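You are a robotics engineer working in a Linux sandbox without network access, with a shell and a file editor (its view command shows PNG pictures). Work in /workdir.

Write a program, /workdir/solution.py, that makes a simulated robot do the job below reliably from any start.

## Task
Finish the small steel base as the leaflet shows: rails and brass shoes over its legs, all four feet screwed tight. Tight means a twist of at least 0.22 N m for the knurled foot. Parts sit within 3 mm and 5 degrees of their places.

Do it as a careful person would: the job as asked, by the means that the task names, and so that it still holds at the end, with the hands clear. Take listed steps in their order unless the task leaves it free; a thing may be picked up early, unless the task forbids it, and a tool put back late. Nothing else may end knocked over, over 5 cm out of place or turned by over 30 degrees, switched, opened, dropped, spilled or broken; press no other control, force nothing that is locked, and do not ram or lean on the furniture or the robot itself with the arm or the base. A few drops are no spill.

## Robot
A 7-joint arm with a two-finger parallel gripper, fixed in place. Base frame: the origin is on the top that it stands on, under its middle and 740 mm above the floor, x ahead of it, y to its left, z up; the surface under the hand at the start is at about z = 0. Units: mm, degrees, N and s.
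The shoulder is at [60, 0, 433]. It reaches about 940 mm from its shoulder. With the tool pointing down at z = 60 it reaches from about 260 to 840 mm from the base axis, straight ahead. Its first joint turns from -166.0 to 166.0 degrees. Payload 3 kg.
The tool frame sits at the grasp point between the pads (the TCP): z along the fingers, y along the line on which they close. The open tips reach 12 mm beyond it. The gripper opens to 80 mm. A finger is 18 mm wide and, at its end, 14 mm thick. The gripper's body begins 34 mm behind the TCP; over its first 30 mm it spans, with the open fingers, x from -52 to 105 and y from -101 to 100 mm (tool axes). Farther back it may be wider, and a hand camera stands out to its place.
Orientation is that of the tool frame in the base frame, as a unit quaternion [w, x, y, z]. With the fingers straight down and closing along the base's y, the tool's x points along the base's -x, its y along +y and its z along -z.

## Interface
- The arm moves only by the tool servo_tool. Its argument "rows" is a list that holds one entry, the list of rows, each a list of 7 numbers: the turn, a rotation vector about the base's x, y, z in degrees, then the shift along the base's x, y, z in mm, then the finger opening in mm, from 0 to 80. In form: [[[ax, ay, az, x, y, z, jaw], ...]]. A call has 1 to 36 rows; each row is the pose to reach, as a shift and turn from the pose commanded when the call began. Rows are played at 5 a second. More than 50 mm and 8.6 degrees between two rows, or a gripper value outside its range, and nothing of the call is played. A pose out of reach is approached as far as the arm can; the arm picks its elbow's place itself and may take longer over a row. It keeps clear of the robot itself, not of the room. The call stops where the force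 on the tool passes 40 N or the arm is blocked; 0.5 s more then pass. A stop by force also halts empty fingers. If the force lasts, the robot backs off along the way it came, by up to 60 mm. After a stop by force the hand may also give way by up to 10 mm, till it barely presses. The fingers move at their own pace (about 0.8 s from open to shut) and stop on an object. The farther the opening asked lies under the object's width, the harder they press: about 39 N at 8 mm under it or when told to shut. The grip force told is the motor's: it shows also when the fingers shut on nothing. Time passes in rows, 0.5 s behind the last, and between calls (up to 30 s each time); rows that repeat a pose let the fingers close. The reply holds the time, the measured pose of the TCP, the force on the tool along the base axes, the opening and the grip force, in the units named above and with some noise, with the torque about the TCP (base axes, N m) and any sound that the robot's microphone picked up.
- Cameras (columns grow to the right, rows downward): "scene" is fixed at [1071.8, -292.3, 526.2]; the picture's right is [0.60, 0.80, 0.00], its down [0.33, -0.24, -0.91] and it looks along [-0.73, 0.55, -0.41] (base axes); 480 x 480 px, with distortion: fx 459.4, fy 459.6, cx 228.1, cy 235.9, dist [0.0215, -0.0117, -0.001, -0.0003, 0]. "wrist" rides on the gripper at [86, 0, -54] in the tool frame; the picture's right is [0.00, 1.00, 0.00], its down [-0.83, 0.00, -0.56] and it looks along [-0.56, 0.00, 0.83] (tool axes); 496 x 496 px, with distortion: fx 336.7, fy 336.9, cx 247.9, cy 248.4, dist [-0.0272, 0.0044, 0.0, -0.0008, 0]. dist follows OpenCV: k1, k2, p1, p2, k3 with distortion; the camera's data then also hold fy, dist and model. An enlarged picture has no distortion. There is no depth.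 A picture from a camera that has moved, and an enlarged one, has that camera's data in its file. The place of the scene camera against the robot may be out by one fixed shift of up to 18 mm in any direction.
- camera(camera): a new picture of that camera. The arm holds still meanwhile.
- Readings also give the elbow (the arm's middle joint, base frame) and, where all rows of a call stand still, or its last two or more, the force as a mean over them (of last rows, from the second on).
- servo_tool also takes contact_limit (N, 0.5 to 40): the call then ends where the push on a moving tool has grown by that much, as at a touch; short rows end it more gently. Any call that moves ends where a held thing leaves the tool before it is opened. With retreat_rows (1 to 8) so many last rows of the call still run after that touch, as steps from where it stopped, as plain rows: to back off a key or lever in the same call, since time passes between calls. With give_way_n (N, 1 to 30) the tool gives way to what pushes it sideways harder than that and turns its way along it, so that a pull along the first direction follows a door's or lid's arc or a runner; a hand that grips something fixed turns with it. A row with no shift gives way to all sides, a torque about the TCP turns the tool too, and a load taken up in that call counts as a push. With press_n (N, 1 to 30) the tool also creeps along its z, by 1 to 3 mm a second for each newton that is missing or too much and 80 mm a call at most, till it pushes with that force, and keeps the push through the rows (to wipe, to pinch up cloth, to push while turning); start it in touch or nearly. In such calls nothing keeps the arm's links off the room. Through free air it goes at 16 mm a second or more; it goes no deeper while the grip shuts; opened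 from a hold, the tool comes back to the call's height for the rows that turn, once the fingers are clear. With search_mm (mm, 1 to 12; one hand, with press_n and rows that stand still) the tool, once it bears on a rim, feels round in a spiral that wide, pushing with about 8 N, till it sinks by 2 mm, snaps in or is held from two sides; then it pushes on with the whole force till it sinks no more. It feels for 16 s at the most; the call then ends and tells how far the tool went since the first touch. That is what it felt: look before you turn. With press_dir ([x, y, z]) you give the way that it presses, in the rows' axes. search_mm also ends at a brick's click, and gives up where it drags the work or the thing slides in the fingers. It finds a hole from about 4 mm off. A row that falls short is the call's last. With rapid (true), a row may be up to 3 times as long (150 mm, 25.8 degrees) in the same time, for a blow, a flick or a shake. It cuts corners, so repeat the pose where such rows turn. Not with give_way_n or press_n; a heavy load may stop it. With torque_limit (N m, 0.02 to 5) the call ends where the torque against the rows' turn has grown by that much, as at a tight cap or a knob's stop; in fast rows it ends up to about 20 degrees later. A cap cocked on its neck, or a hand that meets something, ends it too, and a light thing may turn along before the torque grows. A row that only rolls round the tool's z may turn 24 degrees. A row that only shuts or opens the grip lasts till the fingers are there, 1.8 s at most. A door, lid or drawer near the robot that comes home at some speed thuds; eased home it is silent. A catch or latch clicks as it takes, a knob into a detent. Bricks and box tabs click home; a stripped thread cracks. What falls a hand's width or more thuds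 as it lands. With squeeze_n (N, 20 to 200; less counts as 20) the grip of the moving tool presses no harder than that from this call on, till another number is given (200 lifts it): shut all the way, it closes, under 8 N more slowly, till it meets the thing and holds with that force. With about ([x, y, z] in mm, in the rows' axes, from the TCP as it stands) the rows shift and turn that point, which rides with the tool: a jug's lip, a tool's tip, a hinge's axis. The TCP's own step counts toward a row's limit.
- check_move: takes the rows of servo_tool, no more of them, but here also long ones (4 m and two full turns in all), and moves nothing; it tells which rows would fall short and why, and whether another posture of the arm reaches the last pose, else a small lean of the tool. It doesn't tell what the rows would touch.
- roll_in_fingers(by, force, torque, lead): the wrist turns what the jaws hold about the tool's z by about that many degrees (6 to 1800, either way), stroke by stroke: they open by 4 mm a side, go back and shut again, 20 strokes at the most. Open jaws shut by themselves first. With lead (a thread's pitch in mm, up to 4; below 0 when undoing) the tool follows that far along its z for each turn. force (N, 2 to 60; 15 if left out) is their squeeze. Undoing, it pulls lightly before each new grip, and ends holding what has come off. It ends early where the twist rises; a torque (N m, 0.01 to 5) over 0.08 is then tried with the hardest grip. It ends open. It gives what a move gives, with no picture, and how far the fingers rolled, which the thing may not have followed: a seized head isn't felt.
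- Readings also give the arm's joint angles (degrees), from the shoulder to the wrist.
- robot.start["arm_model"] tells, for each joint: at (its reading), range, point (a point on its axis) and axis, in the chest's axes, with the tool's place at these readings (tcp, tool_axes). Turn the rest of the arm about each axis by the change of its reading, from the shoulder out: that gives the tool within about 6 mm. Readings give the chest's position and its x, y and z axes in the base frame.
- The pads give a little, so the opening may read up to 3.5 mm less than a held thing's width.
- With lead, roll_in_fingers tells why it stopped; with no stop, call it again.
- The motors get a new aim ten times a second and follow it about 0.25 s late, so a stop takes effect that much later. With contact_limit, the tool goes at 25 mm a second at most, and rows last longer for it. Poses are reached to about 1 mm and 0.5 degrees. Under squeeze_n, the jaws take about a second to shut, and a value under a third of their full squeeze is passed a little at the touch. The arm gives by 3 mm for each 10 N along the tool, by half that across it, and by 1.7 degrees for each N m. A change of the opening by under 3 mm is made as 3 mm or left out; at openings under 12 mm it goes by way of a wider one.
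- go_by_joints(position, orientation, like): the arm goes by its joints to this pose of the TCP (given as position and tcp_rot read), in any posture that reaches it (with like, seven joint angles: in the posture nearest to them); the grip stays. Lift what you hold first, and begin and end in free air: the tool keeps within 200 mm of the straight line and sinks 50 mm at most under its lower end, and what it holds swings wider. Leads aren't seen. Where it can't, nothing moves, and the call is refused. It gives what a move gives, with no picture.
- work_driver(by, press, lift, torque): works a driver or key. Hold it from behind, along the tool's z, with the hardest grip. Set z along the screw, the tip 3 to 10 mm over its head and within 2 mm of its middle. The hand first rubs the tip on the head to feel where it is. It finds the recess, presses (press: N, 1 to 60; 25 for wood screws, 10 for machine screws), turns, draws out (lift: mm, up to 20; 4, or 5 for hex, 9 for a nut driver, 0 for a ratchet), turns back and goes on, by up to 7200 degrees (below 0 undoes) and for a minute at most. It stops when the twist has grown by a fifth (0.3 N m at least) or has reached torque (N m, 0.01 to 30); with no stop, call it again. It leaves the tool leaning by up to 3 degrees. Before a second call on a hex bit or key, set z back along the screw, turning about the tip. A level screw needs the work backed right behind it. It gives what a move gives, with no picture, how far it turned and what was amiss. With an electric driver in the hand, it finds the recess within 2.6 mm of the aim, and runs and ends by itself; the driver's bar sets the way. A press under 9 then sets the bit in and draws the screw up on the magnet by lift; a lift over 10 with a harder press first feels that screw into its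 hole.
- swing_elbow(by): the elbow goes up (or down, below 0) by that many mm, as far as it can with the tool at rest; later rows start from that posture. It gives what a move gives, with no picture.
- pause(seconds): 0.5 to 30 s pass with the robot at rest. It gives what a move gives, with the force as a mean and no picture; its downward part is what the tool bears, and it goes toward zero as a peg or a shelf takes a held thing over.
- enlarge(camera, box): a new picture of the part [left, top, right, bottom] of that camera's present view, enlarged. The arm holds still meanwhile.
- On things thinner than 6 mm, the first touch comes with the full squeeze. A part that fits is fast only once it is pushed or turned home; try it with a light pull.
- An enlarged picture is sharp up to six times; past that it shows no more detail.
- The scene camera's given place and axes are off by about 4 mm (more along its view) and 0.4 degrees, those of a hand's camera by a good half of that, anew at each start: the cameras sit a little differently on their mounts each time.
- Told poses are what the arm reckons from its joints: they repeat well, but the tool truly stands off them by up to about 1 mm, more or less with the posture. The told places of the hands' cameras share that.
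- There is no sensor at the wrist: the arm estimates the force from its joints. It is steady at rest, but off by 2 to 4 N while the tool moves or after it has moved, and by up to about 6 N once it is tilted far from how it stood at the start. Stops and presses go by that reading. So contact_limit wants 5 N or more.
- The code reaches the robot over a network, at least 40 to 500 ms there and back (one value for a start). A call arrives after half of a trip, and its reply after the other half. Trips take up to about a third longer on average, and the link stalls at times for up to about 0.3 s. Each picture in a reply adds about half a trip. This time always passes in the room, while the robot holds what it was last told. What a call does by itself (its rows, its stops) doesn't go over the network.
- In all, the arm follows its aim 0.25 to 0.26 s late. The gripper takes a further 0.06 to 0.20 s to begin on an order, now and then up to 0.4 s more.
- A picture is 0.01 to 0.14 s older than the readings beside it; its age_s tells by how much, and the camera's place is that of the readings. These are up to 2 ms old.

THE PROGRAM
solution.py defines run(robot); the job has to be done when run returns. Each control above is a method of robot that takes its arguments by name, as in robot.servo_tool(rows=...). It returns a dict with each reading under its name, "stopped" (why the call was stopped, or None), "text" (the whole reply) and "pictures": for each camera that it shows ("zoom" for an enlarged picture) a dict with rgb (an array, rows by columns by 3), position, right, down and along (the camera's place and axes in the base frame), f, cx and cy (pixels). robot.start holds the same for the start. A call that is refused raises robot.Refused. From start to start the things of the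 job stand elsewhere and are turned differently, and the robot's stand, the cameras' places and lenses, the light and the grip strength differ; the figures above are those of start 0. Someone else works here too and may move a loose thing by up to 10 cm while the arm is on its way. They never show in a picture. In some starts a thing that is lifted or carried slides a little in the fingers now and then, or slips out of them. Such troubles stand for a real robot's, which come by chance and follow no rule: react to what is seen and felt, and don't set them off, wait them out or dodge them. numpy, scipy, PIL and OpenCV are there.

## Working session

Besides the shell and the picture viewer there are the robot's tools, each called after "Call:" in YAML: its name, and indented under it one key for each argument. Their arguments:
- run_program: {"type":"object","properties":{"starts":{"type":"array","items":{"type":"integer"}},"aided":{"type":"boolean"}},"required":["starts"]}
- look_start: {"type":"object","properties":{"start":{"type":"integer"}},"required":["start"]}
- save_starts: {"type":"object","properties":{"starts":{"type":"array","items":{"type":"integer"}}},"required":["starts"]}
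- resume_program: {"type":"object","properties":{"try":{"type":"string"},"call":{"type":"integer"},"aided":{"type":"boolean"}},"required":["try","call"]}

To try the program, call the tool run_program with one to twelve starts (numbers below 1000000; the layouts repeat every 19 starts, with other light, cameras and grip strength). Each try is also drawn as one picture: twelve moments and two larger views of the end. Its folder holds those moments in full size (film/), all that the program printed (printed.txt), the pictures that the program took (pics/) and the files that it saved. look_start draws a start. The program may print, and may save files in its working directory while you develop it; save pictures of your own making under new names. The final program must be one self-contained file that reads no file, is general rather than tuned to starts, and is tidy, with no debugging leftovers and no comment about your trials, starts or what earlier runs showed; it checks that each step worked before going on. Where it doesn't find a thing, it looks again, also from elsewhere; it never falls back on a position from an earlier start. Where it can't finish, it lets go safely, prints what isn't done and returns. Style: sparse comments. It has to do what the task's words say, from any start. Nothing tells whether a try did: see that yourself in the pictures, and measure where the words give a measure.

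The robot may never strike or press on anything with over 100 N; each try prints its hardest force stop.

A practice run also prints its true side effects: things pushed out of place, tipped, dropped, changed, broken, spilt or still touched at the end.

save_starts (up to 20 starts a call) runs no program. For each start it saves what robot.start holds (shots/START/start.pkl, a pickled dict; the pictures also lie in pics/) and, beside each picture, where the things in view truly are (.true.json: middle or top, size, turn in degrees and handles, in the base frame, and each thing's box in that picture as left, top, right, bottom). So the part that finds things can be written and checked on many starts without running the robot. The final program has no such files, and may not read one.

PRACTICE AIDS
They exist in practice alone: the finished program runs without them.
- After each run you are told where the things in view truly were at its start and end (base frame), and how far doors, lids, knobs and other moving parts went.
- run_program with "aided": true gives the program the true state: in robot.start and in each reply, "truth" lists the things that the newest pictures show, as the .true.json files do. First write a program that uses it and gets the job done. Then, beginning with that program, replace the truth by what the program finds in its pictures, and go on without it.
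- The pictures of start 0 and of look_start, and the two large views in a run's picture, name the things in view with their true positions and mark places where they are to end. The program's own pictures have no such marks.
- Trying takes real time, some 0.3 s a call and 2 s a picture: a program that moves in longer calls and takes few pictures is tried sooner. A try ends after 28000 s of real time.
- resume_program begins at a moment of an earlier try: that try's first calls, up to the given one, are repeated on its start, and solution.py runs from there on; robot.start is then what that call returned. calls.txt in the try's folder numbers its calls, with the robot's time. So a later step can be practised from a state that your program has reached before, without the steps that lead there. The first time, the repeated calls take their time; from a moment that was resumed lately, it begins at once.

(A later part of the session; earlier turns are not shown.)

```bash
cd /workdir; ls; wc -l dev/p*.py; cat dev/clean.sh; cat dev/full.sh
```

```text
__pycache__
dev
pics
runs
shots
solution.py
start0
   120 dev/p0_head.py
   407 dev/p1_vision.py
   324 dev/p2_arm.py
   219 dev/p3_room.py
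   384 dev/p4_plan.py
   541 dev/p5_job.py
  1995 total
#!/bin/bash
cd /workdir/dev; cat p0_head.py p1_vision.py p2_arm.py p3_room.py p4_plan.py p5_job.py | grep -v '# DBG' > ../solution.py; python3 -m py_compile ../solution.py; grep -n "note(" ../solution.py; python3 -m pyflakes ../solution.py 2>/dev/null; wc -l ../solution.py
#!/bin/bash
cd /workdir/dev; ./mk.sh p0_head.py p1_vision.py p2_arm.py p3_room.py p4_plan.py p5_job.py "$@"
```

```bash
cd /workdir; cat dev/p5_job.py
```

```text
# ---------------------------------------------------------------- the job

ENTRY = {LONG: 60.0, SHORT: 46.0, SHOE: 32.0, FOOT: 15.0}  # height over its slot at which a part meets the leg
EMPTY = 9.0  # shut fingers that are open less than this hold nothing
THREAD, STROKE, SQUEEZE = 6.0, 150.0, 28.0  # at this squeeze the pads slip on a foot only once it is tight


class Job:
    def __init__(self, robot):
        self.arm = Arm(robot)
        self.setbacks = Trouble, robot.Refused, ValueError, cv2.error  # the last two: a view with nothing in it to fit
        self.eyes = Eyes(self.arm)
        self.room = Room(self.eyes)
        self.planner = Planner(self.arm, self.room)
        self.held, self.grip, self.aimed, self.tight = None, None, None, set()
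        self.sides = itertools.cycle((0, 180, 20, 160))  # a second look at a part is from elsewhere
        self.early = 7  # moves left for clearing the base's surroundings before the first rail
        scene = View(robot.start["pictures"]["scene"])
        self.bench, self.front = scene.ground(120) * [1, 1, 0], scene.eye

    def go(self, pose, jaw=None, rest=4, then=()):
        """Through free air to a pose, in a posture from which the arm can go on along then."""
        arm, held = self.arm, self.held and Part(self.held.kind, self.grip.inv()).skin(14)
        route = arm.spare(pose) > -5 and self.planner.route(pose, then, max(arm.opening, jaw or 0), self.room.solids(self.held), held)
        if not route:
            raise Blocked("no free way for the hand was found")
        path, swing, onward = route
        if swing:
            arm.play(path, jaw)
            arm.swing(*swing)
            path = onward
        arm.play(path + [pose] * rest, jaw)
        if rest > 2:
            arm.trim()

    def overlook(self, point):
        """Takes the camera high over the point, or as near to that as the arm has room. Tells whether it got there."""
        arm, (radius, way, *_) = self.arm, self.arm.polar(Pose(point))
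        for radius in np.clip(radius, 340, 680) + np.arange(0, 160, 30):
            point = arm.unpolar(np.r_[radius, np.clip(way, -115, 115), np.zeros(5)]).p
            with contextlib.suppress(Blocked):
                self.go(self.eyes.post(point, bearing(point - arm.shoulder) + 180, 34, 780, 0), jaw=80)
                return True
        return False

    def survey(self, *kinds):
        """Looks over the table from one place after another till all parts of these kinds are known."""
        spots = [(0, -130), (-250, -90), (250, -90), (0, -340), (0, 30), (-330, -330), (330, -330)]
        for n, (x, y) in enumerate(spots):
            if self.overlook(self.room.base([x, y, 0])):
                self.room.scan(0.6 if n else 1.0)
                if not any(self.room.missing(kind) > 0 for kind in kinds):
                    return

    def fix_base(self, pairs):
        """Takes the base's pose from points in its frame and where they were seen."""
        own, seen = (np.array(p) for p in zip(*pairs))
        R, a, b = self.room.base.R, own - own.mean(0), seen - seen.mean(0)
        if len(own) > 1:
            R = rz(np.degrees(np.arctan2(np.cross(a, b)[:, 2].sum(), (a * b)[:, :2].sum())))
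        if np.abs(R.apply(a) - b)[:, :2].max() > 4:
            return False
        self.room.base = Pose(seen.mean(0) - R.apply(own.mean(0)), R)
        return True

    def find_base(self):
        room, before = self.room, self.room.base
        kind, z = BASE, 22
        rails = [SLOTS[k][i] for k, i in room.filled if k is LONG]
        if rails:
            edges = join(*((slot(LONG.edges[0]), LONG.edges[1]) for slot in rails))
            kind, z = Kind("base", BASE.size, edges, yaws=before.yaw + np.arange(-45, 46, 3), least=0.3, apart=40), 94
        centre = self.bench if before is None else before.p
        for shift in ((0, 0), (-110, 0), (0, 150), (0, -150), (140, 0)):
            if not self.overlook(centre + rz(bearing(centre)).apply([*shift, 0])):
                continue
            view = self.eyes.wide()
            for pose in Plan(view, view.ground(z), 520, 2.0, STAND + view.fingers).peaks(kind)[:2]:
                backward = pose.axis(1) @ (self.front - pose.p) > 0 if before is None else pose.axis(0) @ before.axis(0) < 0
                room.base = Pose([*pose.p[:2], LEG_TOP], pose.R * rz(180 * backward))
                if room.fit_rails(self.eyes.zoom(room.base(LEGS - 40 * UP), 40)) if rails else self.fit_rings(view):
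                    return
                room.base = before
        raise Trouble("the base wasn't found")

    def fit_rings(self, view):
        legs = [leg for leg in LEGS if not hidden(view.eye, self.room.base(leg)[None], view.fingers, 4)[0]]
        pairs = [(leg, self.eyes.spot(RING, self.room.base(leg), 14)) for leg in legs]
        pairs = [(leg, found[0]) for leg, found in pairs if found]
        return len(pairs) >= 3 and self.fix_base(pairs)

    def sight(self, kind, point, R, twice=True):
        """Measures a round thing with the hand turned by R: from two sides, so that errors of the camera's place cancel."""
        solids, camera = self.room.solids(self.held), self.eyes.expected(spin(R))
        held = self.held and Part(self.held.kind, self.grip.inv())
        rim, skin, options = point + circle(kind.size[0] / 2 + 4, z=1.5, n=8)[0], held and held.skin(14), []
        for u, v in itertools.product((0, -0.3, 0.3, -0.55, 0.55), (-0.55, -0.35, -0.15, 0.05)):
            ray = camera.axes @ [u, v, 1] / norm([u, v, 1])
            for distance in (130, 160, 195, 240) if slant(-ray) < 56 else ():
                pose = Pose(point - ray * distance - camera.eye, R)
                near = fingers(self.arm.opening, pose) + (Part(held.kind, pose * held.pose).solids() if held else [])
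                if (self.arm.spare(pose) > 5 and not hidden(pose.p + camera.eye, rim, near, 2).any()
                        and not hidden(pose.p + camera.eye, rim + UP * 2, solids, 0).any()
                        and self.planner.clearance([pose], self.arm.opening, solids, skin) > 15):
                    options.append((distance / 8 + slant(-ray) / 3 + 10 * abs(u), ray, pose))
                    break
        lines = []
        while options and len(lines) < 1 + twice:
            option = min(options, key=lambda o: o[0] + sum(2 * max(28 - np.degrees(norm(o[1] - r)), 0) for _, r in lines))
            options = [o for o in options if norm(o[1] - option[1]) > 0.25]
            self.go(option[2])
            found = self.eyes.spot(kind, point, 8) or (None if lines else self.eyes.spot(kind, point, 30))
            if found:
                point = found[0]
                lines.append((found[1].eye, (point - found[1].eye) / norm(point - found[1].eye)))
        if not lines and R.apply([1, 0, 0])[2] < -0.3:
            return self.sight(kind, point, R * ry(20), twice)
        if not lines:
            raise Missing(f"the {kind.name} wasn't seen")
        across = [np.eye(3) - np.outer(ray, ray) for _, ray in lines]
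        return np.linalg.solve(sum(across) + 0.001 * np.eye(3), sum(a @ eye for a, (eye, _) in zip(across, lines)) + 0.001 * point)

    def examine(self, part):
        """Looks at a fallen part from nearby: at a shoe's end, at a foot's side. From above their poses look alike."""
        solids, axis = self.room.solids(part), bearing(part.pose.axis(2)) + 90 * (part.kind is FOOT) + next(self.sides)
        views = itertools.product((0.1, 0.3), ((0, 38), (14, 22), (34, 0)), (280, 420), (0, 180), (0, 30, -30))
        for screened, (tilt, slope), distance, turn, aside in views:
            pose = self.eyes.post(part.middle, axis + turn + aside, tilt, distance, slope)
            if hidden(pose(self.arm.camera.p), part.skin(15), solids).mean() < screened and self.planner.descend([pose], 80, solids):
                with contextlib.suppress(Blocked):
                    self.go(pose, jaw=80)
                    break
        else:
            self.overlook(part.middle)
        part = self.room.review(part)
        if part:
            part.examined = True

    def check_grip(self):
        """Looks at how the part lies in the fingers now. Tells whether it was made out."""
        part, arm = self.held, self.arm
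        if arm.opening < EMPTY:
            raise Trouble(f"the {part.kind.name} isn't in the fingers")
        view = self.eyes.wide() if part.kind in RAILS else self.eyes.zoom((arm.at * self.grip.inv())([0, 0, -17]), 36)
        part.pose = arm.at * self.grip.inv()
        share, pose = fit_held(view, part.kind, part.pose, arm.at, () if part.kind in RAILS else self.room.solids(part))
        note('grip', round(share, 2), (arm.at.inv() * pose * self.grip).p, round(slant(part.pose.R.inv().apply(pose.axis(2))), 1))  # DBG
        if share > part.kind.sure - 0.04:
            part.pose, self.grip = pose, pose.inv() * arm.at
        return share > part.kind.sure - 0.04

    def take(self, grasp):
        """Shuts the fingers on a part. Gives the tool's pose, or None where the grasp has to be planned anew."""
        arm, room, planner, part = self.arm, self.room, self.planner, grasp.part
        note('PICK', part.kind.name, part.middle.round(0), round(part.lean), 'grip', grasp.grip.p.round(0), 'tilt', round(slant(-(part.pose * grasp.grip).axis(2))), 'jaw', grasp.jaw, 'lifts', len(grasp.lifts))  # DBG
        planned = part.pose * grasp.grip
        way = planner.approach(planned)
        onward = straight(*way, *(m * planned for m in grasp.lifts))
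        self.go(way[0], jaw=grasp.jaw, then=onward)
        if not arm.can_follow(onward):
            planner.refused.append(planned)
            return None
        view = self.eyes.wide()
        for other in room.loose:
            skin = other.skin(12)
            if other is not part and gap(planned(finger_skin(grasp.jaw)), other.solids()) < 12 and view.shows(skin).mean() > 0.3:
                room.locate(other, view)
        if not room.locate(part, view):
            if part.kind in RAILS:
                room.loose.remove(part)
            elif room.review(part):
                return None
            planner.refused.append(planned)
            raise Trouble(f"the {part.kind.name} isn't where it was")
        poses = [Pose(part.pose(grasp.grip.p), planned.R)] if grasp.tows else [hold[1] for hold in planner.holds(part)]
        pose = min(poses, key=lambda p: norm(p.p - planned.p) + angle(p.R, planned.R))
        way = planner.approach(pose)
        if planner.clearance(way[1:], grasp.jaw, room.solids(part)) < 3.8:
            note('no room')  # DBG
            return None
        if arm.feel(*way[1:], limit=7) and norm(arm.at.p - pose.p) > 2.5 and arm.feel(pose, limit=6):
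            if norm(arm.at.p - pose.p) > 3:
                planner.refused.append(planned)
                arm.move(*way[-2::-1], mm=15)
                raise Trouble(f"the fingers met something on the way to the {part.kind.name}")
        arm.grip(0, squeeze_n=200)
        note('shut', arm.opening)  # DBG
        if not (grasp.width - 6 if grasp.square else EMPTY) < arm.opening < grasp.width + 2.5:
            arm.grip(grasp.jaw)
            arm.move(*way[-2::-1], mm=15)
            raise Trouble(f"the fingers missed the {part.kind.name}")
        return pose

    def pick(self, grasp):
        part, pose = grasp.part, self.take(grasp)
        if pose:
            self.held, self.grip = part, part.pose.inv() * self.arm.at
            self.arm.move(*(m * pose for m in grasp.lifts), mm=18, deg=4, rest=2)
            if grasp.square:
                self.check_grip()
        return bool(pose)

    def tow(self, part):
        """Slides a part to a better place. Tells whether there was a way to try."""
        arm, grasp = self.arm, self.planner.tow(part)
        pose = grasp and self.take(grasp)
        if pose:
            arm.move(*(m * pose for m in grasp.lifts), mm=8, deg=2, rest=1)
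            part.pose = grasp.lifts[-1] * grasp.lifts[0].inv() * part.pose
            arm.grip(grasp.jaw)
            arm.move(*self.planner.approach(arm.goal)[-2::-1], mm=15)
            self.survey(part.kind)
        return bool(grasp)

    def let_go(self, jaw=0):
        arm, jaw, self.held = self.arm, max(round(self.arm.opening + 12), jaw), None
        if arm.grip(jaw, may_stop=True):
            arm.grip(jaw)
        arm.move(arm.goal + UP * 85, mm=18, rest=3)

    def set_down(self, *leans, **wishes):
        """Puts the held part on bare table, at the first of these leans that can be had."""
        part = self.held
        for lean, wishes in [(leans[0], wishes)] + [(lean, dict(handy=False)) for lean in (*leans, None)]:
            pose = self.planner.berth(part, self.grip, lean, **wishes)
            if pose:
                break
        else:
            raise Trouble(f"there is no room to put the {part.kind.name} down")
        note('SET DOWN', lean, pose.p.round(0))  # DBG
        self.go(pose + UP * 60, rest=2, then=straight(pose + UP * 60, pose))
        self.arm.move(pose + UP * 18, mm=15)
        for limit in (5, 6, 8):
            if self.arm.at.p[2] > pose.p[2] + 3:
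                self.arm.feel(pose + UP * -2, limit=limit)
        part.pose = pose * self.grip.inv()
        if lean == TIPPING:
            part.pose = part.kind.lying(part.middle, bearing(part.pose.axis(2)), *part.kind.rests[1])
        self.let_go(0 if part.kind in RAILS else 62)

    def sink(self, seat, entry, enough):
        """Lowers the held part to this pose, circling a little where it catches. Tells whether it got near enough."""
        arm, goal, lowest, stalls = self.arm, seat * self.grip, np.inf, 0
        while stalls < 4:
            arm.feel(goal, limit=6 if stalls < 2 else 9, mm=1.5 if self.held.kind is FOOT else 4.0)
            height = arm.at.p[2] - goal.p[2]
            note('sink', round(height, 1), (arm.at.p - goal.p)[:2])  # DBG
            if height < enough:
                return True
            stalls, lowest = 0 if height < lowest - 2.5 else stalls + 1, min(lowest, height)
            entered = height < max(entry - 7, 0.75 * entry)
            if entered:
                goal = Pose([*arm.at.p[:2], goal.p[2]], goal.R)
            if stalls in (1, 3):
                centre, radius = goal + UP * (height - 1.5), 1.5 if entered else 2.8
                arm.play([centre + rz(1200 * s).apply([radius * np.sin(np.pi * s), 0, 0]) for s in np.linspace(0, 1, 34)],
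                         may_stop=True, contact_limit=18)
        return False

    def marks(self, kind, i, turn, grip):
        """What can be measured to find this slot, the nearest first: its kind and its place in the base's frame."""
        if kind in RAILS:
            slot = SLOTS[kind][i] * spin(rz(turn))
            return [(RING, slot([s * (kind.size[0] / 2 - 28), 0, 0]) * [1, 1, 0]) for s in np.array([1, -1]) * np.sign(grip.axis(0)[0])]
        return [(BORE, SLOTS[SHOE][k].p) if (SHOE, k) in self.room.filled else (RING, LEGS[k])
                for k in (i, *(k for k in (3 - i, i ^ 1, i ^ 2) if (FOOT, k) not in self.room.filled))]

    def aim(self, kind, grip):
        """Chooses the slot for a part held so and, unless that was just done, measures the base there.

        Gives the slot's number, the part's pose in it, and the nearest mark.
        """
        room, found = self.room, self.planner.seat(kind, grip, kind.size[1] + 10, self.aimed)
        if not found:
            raise Trouble(f"the {kind.name} can't be fitted as it lies in the fingers")
        i, turn = found[1]
        slot, marks = SLOTS[kind][i] * spin(rz(turn)), self.marks(kind, i, turn, grip)
        if self.aimed != (i, turn):
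            (mark, own), R = marks[0], (room.base * slot * grip).R
            pairs = [(own, self.sight(mark, room.base(own), R))]
            shift = pairs[0][1] - room.base(own)
            if len(marks) > 1 and (kind in RAILS or norm(shift[:2]) > 3.5):
                pairs.append((marks[1][1], self.sight(marks[1][0], room.base(marks[1][1]) + shift, R, False)))
            note('SLOT', i, turn, [(seen - room.base(own)).round(1) for own, seen in pairs])  # DBG
            if not self.fix_base(pairs):
                raise Trouble("the legs aren't where they were")
            self.fix_base(pairs[:1])
            self.aimed = i, turn
        return i, room.base * slot, marks[0]

    def install(self):
        part, kind, arm, room = self.held, self.held.kind, self.arm, self.room
        for attempt in range(4):
            i, seat, (mark, own) = self.aim(kind, self.grip)
            over, self.aimed = (seat + UP * (ENTRY[kind] + 28)) * self.grip, None
            self.go(over, then=straight(over, seat * self.grip))
            found = self.eyes.spot(mark, room.base(own), 6)
            note('mark', kind.name, found and (found[0] - room.base(own)).round(1))  # DBG
            if not attempt and not (found and norm(found[0] - room.base(own)) < 3):
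                continue
            if not self.check_grip():
                raise Trouble(f"the {kind.name} wasn't made out in the fingers")
            if kind is FOOT:
                seat = Pose(seat.p, Rot.align_vectors([UP], [part.pose.axis(2)])[0] * part.pose.R)
            arm.move((seat + UP * (ENTRY[kind] + 5)) * self.grip, mm=5, deg=1.5, rest=2, squeeze_n=24 if kind is FOOT else 200)
            note('over', (seat.inv() * arm.at * self.grip.inv()).p, round(wrap((arm.at * self.grip.inv()).yaw - seat.yaw), 2))  # DBG
            rest, enough = (THREAD + 1.5, 1.5) if kind is FOOT else (0.5, 4.5)
            home = self.sink(seat + UP * rest, ENTRY[kind] - rest, enough)
            if home and kind is FOOT:  # let go above its thread, or under a side load, it may tip out of the bore
                arm.feel(Pose([*arm.at.p[:2], (seat * self.grip).p[2] + THREAD], arm.goal.R), limit=8, mm=1.0)
                note('eased', round(arm.at.p[2] - (seat * self.grip).p[2], 1), arm.at.p - arm.goal.p)  # DBG
                arm.move(arm.at, rest=2)
            if home and kind not in RAILS:
                self.check_grip()
                note('entered', round(part.pose.p[2] - seat.p[2], 1), round(part.lean, 1))  # DBG
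                height = part.pose.p[2] - seat.p[2]
                home = height < 14 if kind is SHOE else height < THREAD + 5.5 and part.lean < 12
            if home:
                self.let_go()
                room.loose.remove(part)
                if kind is FOOT:
                    room.filled.add((kind, i))
                elif not self.seated(kind, i):
                    room.dropped = True
                    raise Trouble(f"the {kind.name} wasn't seen in its place")
                return
            arm.move(arm.goal + UP * (seat.p[2] + ENTRY[kind] + 25 - (arm.at * self.grip.inv()).p[2]), mm=5, rest=2)
            self.check_grip()
        raise Trouble(f"the {kind.name} didn't go onto its leg")

    def seated(self, kind, i):
        """Looks whether a part sits in this slot, and notes it."""
        there = self.foot_offset(i) is not None if kind is FOOT else self.room.holds(kind, i)
        if there:
            self.room.filled.add((kind, i))
        return there

    def hand_over(self, kind, i, roll):
        return tool(bearing(self.room.slot(kind, i).p - self.arm.shoulder) + roll)

    def foot_offset(self, i):
        """Measures how far from its place the top of the foot in this leg lies. None where there is no foot."""
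        slot = self.room.slot(FOOT, i)
        try:
            off = self.sight(HEAD, slot.p + UP * THREAD / 2, self.hand_over(FOOT, i, 45)) - slot.p
        except Missing:
            return None
        note('foot', i, off)  # DBG
        return off if -4 < off[2] < THREAD + 9 else None

    def screw(self, i):
        """Turns a foot that stands in its leg till it is down and tight. One that leans is first pinched upright."""
        arm, room, firm = self.arm, self.room, False
        for _ in range(7):
            off = self.foot_offset(i)
            if off is not None and not firm and norm(off[:2]) > 3.5:
                self.find_base()
                off = self.foot_offset(i)
            if off is None:
                room.filled.discard((FOOT, i))
                raise Trouble("the foot wasn't seen in its leg")
            leans = not firm and off[2] > 2.5 and norm(off[:2]) > 4.5
            if not leans:
                room.base += off * [1, 1, 0]
            if firm and off[2] < 2.5:
                self.tight.add(i)
                return
            grasp, half = Pose(room.slot(FOOT, i).p + UP * max(off[2] - 9.5, -3.5), self.hand_over(FOOT, i, 45)), STROKE / 2
            if leans:
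                half = 20
                grasp.R = rz(np.clip(wrap(bearing(off) - bearing(grasp.axis(1)) - half, 180), -55, 55)) * grasp.R
            ends = [Pose(grasp.p - UP * s * 0.26, rz(-s * half) * grasp.R) for s in (-1, 1)]
            self.go(grasp + UP * 35, jaw=80 if leans else 50, then=straight(grasp + UP * 35, grasp, *ends))
            if arm.feel(grasp, limit=7) and arm.at.p[2] > grasp.p[2] + 3 and arm.feel(grasp, limit=7):
                raise Trouble("the fingers met something on the way to the foot")
            if firm:  # it binds though it isn't down
                self.strokes(*ends[::-1], 4)
            firm = self.strokes(*ends, 1 if leans else 26)
            arm.grip(50)
            arm.move(arm.goal + UP * 45, mm=15)
        raise Trouble("a foot didn't get tight")

    def strokes(self, start, end, most):
        """Turns the foot stroke by stroke, in short ones once it resists. Tells whether it kept on resisting."""
        arm, free, twists = self.arm, [], []
        for _ in range(most):
            turns = int(angle(arm.goal.R, start.R) / 22) + 1
            arm.play([arm.goal] * 2 + [blend(arm.goal, start, (t + 1) / turns) for t in range(turns)], jaw=48)
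            free.append(arm.twist)
            arm.grip(0, squeeze_n=SQUEEZE)
            if not 30 < arm.opening < 40:
                raise Trouble("the fingers missed the foot")
            for k in range(0, 10, 2):
                arm.play([blend(start, end, (k + t) / 10) for t in (1, 2)])
                twists.append(arm.twist)
                if k and len(free) > 2 and np.mean(twists[-3:]) - np.mean(free) > 0.17:
                    break
            note('stroke', round(free[-1], 2), np.array(twists[-1 - k // 2:]), arm.opening, (arm.at.p - arm.goal.p))  # DBG
            if len(twists) >= 18 and np.mean(twists[-18:]) - np.mean(free) > 0.17:
                return True
        return False

    def shift(self, part, lean=None, **wishes):
        """Puts a part elsewhere, by default lying as it does now. Tells whether there was a way to try."""
        lean = part.rest if lean is None else lean
        found = self.planner.grasp(part, False, suits=lambda grip: self.planner.berth(part, grip, lean, **wishes))
        if found and self.pick(found[1]):
            self.set_down(lean, **wishes)
            self.survey(part.kind)
        return bool(found)

    def make_way(self, parts, **wishes):
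        """Moves one of the parts to where it is easier to take, or else what is in its way."""
        parts = sorted(parts, key=lambda p: norm(p.middle - self.arm.shoulder))
        for part in parts:
            if part.rest == 180 and (self.shift(part, TIPPING, **wishes) or self.shift(part, handy=False, away_from=part)):
                return
            if part.rest == 55 and self.shift(part, 0, **wishes) or part.rest < 180 and self.shift(part, **wishes):
                return
        cramped = list(filter(self.planner.cramped, parts))
        if any(map(self.tow, cramped)):
            return
        for part in parts:
            for other in self.planner.blockers(part):
                if self.shift(other, away_from=part, handy=False) or self.tow(other):
                    return
        if any(self.tow(part) for part in parts if part not in cramped):
            return
        self.planner.refused.clear()
        for part in parts:
            part.examined = False
        raise Trouble(f"no way was found to take the {parts[0].kind.name}")

    def advance(self, kind):
        """One step towards having all parts of the kind in place."""
        if self.room.missing(kind) > 0:
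            self.survey(kind)
        if not self.room.parts(kind):
            raise Trouble(f"no loose {kind.name} was found")
        fallen = next((p for p in self.room.loose if p.kind not in RAILS and p.lean > 15 and not p.examined), None)
        if fallen:
            return self.examine(fallen)
        shut_in = self.early and not self.room.filled and next(filter(self.planner.shut_in, self.room.loose), None)
        self.early = self.early - 1 if shut_in else 0
        if shut_in:
            return self.make_way([shut_in], away_from=Part(BASE, self.room.base))
        grasps = [g for g in map(self.planner.grasp, self.room.parts(kind)) if g]
        if not grasps:
            return self.make_way(self.room.parts(kind))
        grasp = min(grasps, key=lambda g: g[0])[1]
        self.aim(kind, grasp.grip)
        if self.pick(grasp):
            self.install()

    def empty_hand(self):
        """Puts down what is still held, and raises the hand clear."""
        arm = self.arm
        arm.play([arm.goal] * 2, may_stop=True)
        if self.held and arm.opening < EMPTY:
            self.room.loose.remove(self.held)
            self.held, self.room.dropped = None, True
        if not self.held and not arm.jaw:
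            arm.grip(round(arm.opening + 12))
        up = arm.goal + UP * np.clip(250 - arm.goal.p[2], 0, 80 if arm.spare(arm.goal + UP * 80) > 0 else 25)
        solids = self.room.solids(*self.room.loose)
        ways = [straight(arm.goal, *marks, mm=8) for marks in ([up], self.planner.approach(arm.goal)[-2::-1])]
        arm.play(max(ways, key=lambda way: min(self.planner.clearance(way, arm.opening, solids), 2)), may_stop=True)
        if self.held:
            self.held.pose = arm.at * self.grip.inv()
            self.set_down(*(tilt for tilt, _ in self.held.kind.rests), handy=False)

    def recover(self, kind):
        """After trouble: empties the hand and takes stock of the base, its slots and the loose parts."""
        self.aimed = None
        self.empty_hand()
        self.find_base()
        self.survey()
        if self.room.missing(kind) > 0:
            for i in self.room.open_slots(kind):
                self.go(Pose(self.room.slot(kind, i).p + UP * (170 if kind in RAILS else 70), self.hand_over(kind, i, 0)), jaw=80)
                self.seated(kind, i)

    def prepare(self, tries=3):
        """Finds the base, checks the hand's camera on it, and finds the parts."""
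        room = self.room
        try:
            self.find_base()
            room.fixed = STAND + [Solid(*ranges, room.base * pose) for *ranges, pose in BEHIND]
            rings = sorted(room.base(LEGS), key=lambda r: abs(norm((r - self.arm.shoulder)[:2]) - 500))
            self.eyes.calibrate(rings[3 - tries], self.go)
            self.find_base()
            self.survey(*SLOTS)
        except self.setbacks as trouble:
            if tries == 1:
                raise
            print(f"{trouble}; looking again")
            self.prepare(tries - 1)

    def work(self):
        room = self.room
        self.prepare()
        note('FOUND', [(p.kind.name[:5], *p.middle.round().astype(int).tolist(), round(p.lean)) for p in room.loose])  # DBG
        for kind in SLOTS:
            troubled = False
            for _ in range(36):
                standing = [i for k, i in room.filled if k is FOOT and i not in self.tight]
                if not standing and not room.open_slots(kind):
                    break
                try:
                    if troubled:
                        self.recover(kind)
                    troubled = False
                    if standing:
                        self.screw(standing[0])
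                    elif room.open_slots(kind):
                        self.advance(kind)
                except self.setbacks as trouble:
                    print(f"{trouble}; looking again")
                    troubled = True
            if room.open_slots(kind):
                return

    def finish(self):
        try:
            self.empty_hand()
            self.go(self.arm.above(self.arm.goal, height=380), jaw=80, rest=1)
        except self.setbacks as trouble:
            print(f"while clearing the hand: {trouble}")
        left = [f"{len(self.room.open_slots(kind))} x {kind.name} not fitted" for kind in SLOTS if self.room.open_slots(kind)]
        left += [f"{4 - len(self.tight)} x foot not screwed tight"] * (len(self.tight) < 4)
        print("Not done: " + ", ".join(left) if left else "The base is finished.")


def run(robot):
    job = Job(robot)
    try:
        job.work()
    except job.setbacks as trouble:
        print(trouble)
    finally:
        job.finish()
```

```bash
cd /workdir; ls runs | tail -15; grep -n "stroke\|foot " runs/045_start205/notes.txt | head -60
```

```text
042_start190
043_start193
044_start190
045_start200
045_start201
045_start202
045_start203
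045_start204
045_start205
045_start206
045_start207
045_start208
045_start209
045_start210
045_start211
26:50 t=61 c=14 identify foot [0.98 0.98 0.15 0.14 0.15 0.61 0.63 0.63 0.51] [393. 208.  27.] 1
27:51 t=61 c=15 identify foot [0.98 0.98 0.33 0.26 0.31 0.65 0.49 0.65 0.52] [497.  42.  27.] 1
28:52 t=61 c=15 identify foot [0.98 0.98 0.49 0.48 0.35 0.69 0.69 0.7  0.48] [633.  39.  27.] 1
29:53 t=61 c=16 identify foot [0.98 0.6  0.13 0.16 0.14 0.56 0.39 0.4  0.43] [514. 211.  31.] 5
33:59 t=77 c=22 identify foot [0.98 0.98 0.14 0.07 0.23 0.67 0.7  0.67 0.39] [496.  43.  27.] 2
158:313 t=610 c=84 locate foot 0.95 [-0.8 -1.2 -0.3] 0.96
174:334 t=649 c=86 locate foot 0.99 [-0.7  0.1  0.4] 1.0
175:334 t=649 c=86 locate foot 0.78 [-0.8 -0.9 -0.2] 0.79
190:353 t=685 c=89 PICK foot [633.  39.  27.] 1 grip [ 0.  0. -5.] tilt 0 jaw 50 lifts 2
191:358 t=692 c=89 locate foot 0.99 [-0.9 -1.1  0.2] 1.0
195:365 t=714 c=89 mark foot [ 0.2 -0.2  0. ]
204:377 t=732 c=90 foot 1 [-0.62 -0.9   6.09]
205:386 t=746 c=90 stroke 0.2 [0.07 0.2  0.18 0.06 0.11] 34.3 [ 0.34  0.71 -0.22]
206:393 t=755 c=90 stroke 0.09 [0.34 0.23 0.15 0.05 0.08] 34.3 [ 0.54  0.61 -0.22]
207:400 t=765 c=90 stroke 0.18 [0.15 0.17 0.16 0.05 0.14] 34.3 [ 0.24  0.61 -0.42]
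208:407 t=774 c=90 stroke 0.15 [0.21 0.23 0.06 0.07 0.09] 34.3 [-0.06  0.41 -0.32]
209:414 t=784 c=90 stroke 0.14 [0.21 0.21 0.06 0.02 0.27] 34.6 [-0.46  0.01 -0.52]
210:421 t=793 c=90 stroke 0.19 [ 0.11  0.14 -0.1   0.16  0.1 ] 34.3 [-0.36 -0.09 -0.42]
211:428 t=802 c=90 stroke 0.32 [0.23 0.08 0.04 0.05 0.1 ] 34.3 [-0.26  0.21 -0.02]
212:435 t=812 c=90 stroke 0.11 [0.26 0.13 0.29 0.13 0.12] 34.3 [-0.76 -0.19 -0.62]
213:442 t=822 c=90 stroke 0.02 [ 0.11  0.03  0.11 -0.08  0.17] 34.3 [-0.46 -0.09  0.18]
214:449 t=831 c=90 stroke -0.01 [0.18 0.   0.35 0.29 0.25] 34.3 [-0.26  0.21 -0.32]
215:453 t=837 c=90 stroke 0.0 [0.67 0.58] 34.3 [-0.06  0.51 -0.04]
216:457 t=843 c=90 stroke 0.19 [0.5  0.32] 34.3 [ 0.24 -0.49 -0.24]
217:461 t=849 c=90 stroke 0.11 [0.56 0.46] 34.3 [ 0.24 -0.19  0.06]
218:465 t=855 c=90 stroke 0.34 [0.7  0.58] 34.3 [ 0.24 -0.39 -0.04]
221:471 t=862 c=90 foot 1 [-0.57 -0.25  0.8 ]
225:475 t=867 c=92 PICK foot [496.  43.  27.] 2 grip [ 0.  0. -5.] tilt 0 jaw 50 lifts 2
226:480 t=873 c=92 locate foot 0.99 [ 0.3 -2.1  0.2] 1.0
230:486 t=890 c=92 mark foot [-0.2 -0.1  0. ]
239:498 t=906 c=93 foot 2 [-0.84 -0.57  6.  ]
240:507 t=920 c=93 stroke 0.09 [0.11 0.21 0.16 0.22 0.09] 34.3 [1.19 0.43 0.39]
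241:514 t=930 c=93 stroke 0.16 [ 0.12  0.12  0.06  0.18 -0.05] 34.3 [ 1.49  0.43 -0.11]
242:521 t=940 c=93 stroke 0.05 [0.15 0.15 0.1  0.19 0.16] 34.3 [1.59 0.53 0.39]
243:528 t=950 c=93 stroke 0.08 [0.09 0.1  0.07 0.22 0.09] 34.3 [ 1.49  0.13 -0.21]
244:535 t=960 c=93 stroke 0.07 [ 0.15 -0.03  0.13  0.16  0.22] 34.3 [ 1.59  0.13 -0.11]
245:542 t=970 c=93 stroke 0.02 [0.05 0.07 0.17 0.21 0.2 ] 34.6 [ 1.49  0.13 -0.21]
246:549 t=980 c=93 stroke 0.2 [0.05 0.34 0.22 0.14 0.17] 34.3 [ 1.49  0.03 -0.41]
247:556 t=990 c=93 stroke 0.09 [0.17 0.09 0.13 0.22 0.25] 34.3 [ 1.49  0.13 -0.01]
248:563 t=999 c=93 stroke 0.16 [0.18 0.14 0.18 0.16 0.08] 34.3 [ 0.99  0.03 -0.11]
249:570 t=1009 c=93 stroke 0.18 [0.06 0.32 0.02 0.29 0.43] 34.3 [ 1.19  0.03 -0.21]
250:574 t=1016 c=93 stroke 0.22 [0.29 0.6 ] 34.3 [ 0.19  0.43 -0.12]
251:578 t=1022 c=93 stroke 0.12 [0.56 0.68] 34.3 [-0.01  0.03  0.18]
252:582 t=1028 c=93 stroke 0.18 [0.46 0.62] 34.3 [ 0.09 -0.07 -0.12]
255:588 t=1035 c=93 foot 2 [ 0.13 -1.26  1.13]
259:594 t=1044 c=95 PICK foot [392. 207.  27.] 0 grip [-0.  0. -5.] tilt 0 jaw 50 lifts 2
260:599 t=1051 c=95 locate foot 0.99 [ 0.2  0.2 -0. ] 1.0
264:606 t=1070 c=95 mark foot [ 0.  -0.1  0. ]
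274:619 t=1088 c=95 foot 0 [0.2  0.85 4.73]
275:628 t=1102 c=96 stroke 0.1 [0.12 0.2  0.04 0.09 0.24] 34.3 [-0.13 -0.09 -0.06]
276:635 t=1112 c=96 stroke 0.1 [ 0.16  0.1  -0.09  0.04  0.02] 34.3 [0.07 0.11 0.04]
277:642 t=1121 c=96 stroke 0.24 [0.04 0.   0.03 0.09 0.04] 34.3 [ 0.07 -0.39 -0.16]
278:649 t=1131 c=96 stroke 0.11 [0.14 0.18 0.26 0.1  0.04] 34.3 [-0.33  0.01  0.14]
279:656 t=1140 c=96 stroke 0.03 [0.11 0.14 0.15 0.21 0.  ] 34.3 [0.27 0.01 0.04]
280:663 t=1150 c=96 stroke 0.13 [0.27 0.08 0.1  0.07 0.1 ] 34.3 [-0.23  0.01 -0.26]
281:670 t=1161 c=96 stroke 0.14 [0.17 0.17 0.   0.2  0.18] 34.3 [ 0.47 -0.39 -0.56]
282:677 t=1171 c=96 stroke 0.05 [ 0.11  0.21 -0.01  0.01  0.28] 34.3 [-0.03 -0.39  2.04]
283:684 t=1181 c=96 stroke 0.11 [0.   0.13 0.04 0.18 0.03] 34.3 [ 0.67 -0.29 -0.06]
284:691 t=1190 c=96 stroke 0.11 [-0.01  0.07  0.17  0.16  0.24] 34.3 [ 0.77 -0.09 -0.06]
285:695 t=1197 c=96 stroke 0.07 [0.32 0.49] 34.3 [ 0.57 -0.39 -0.17]
```

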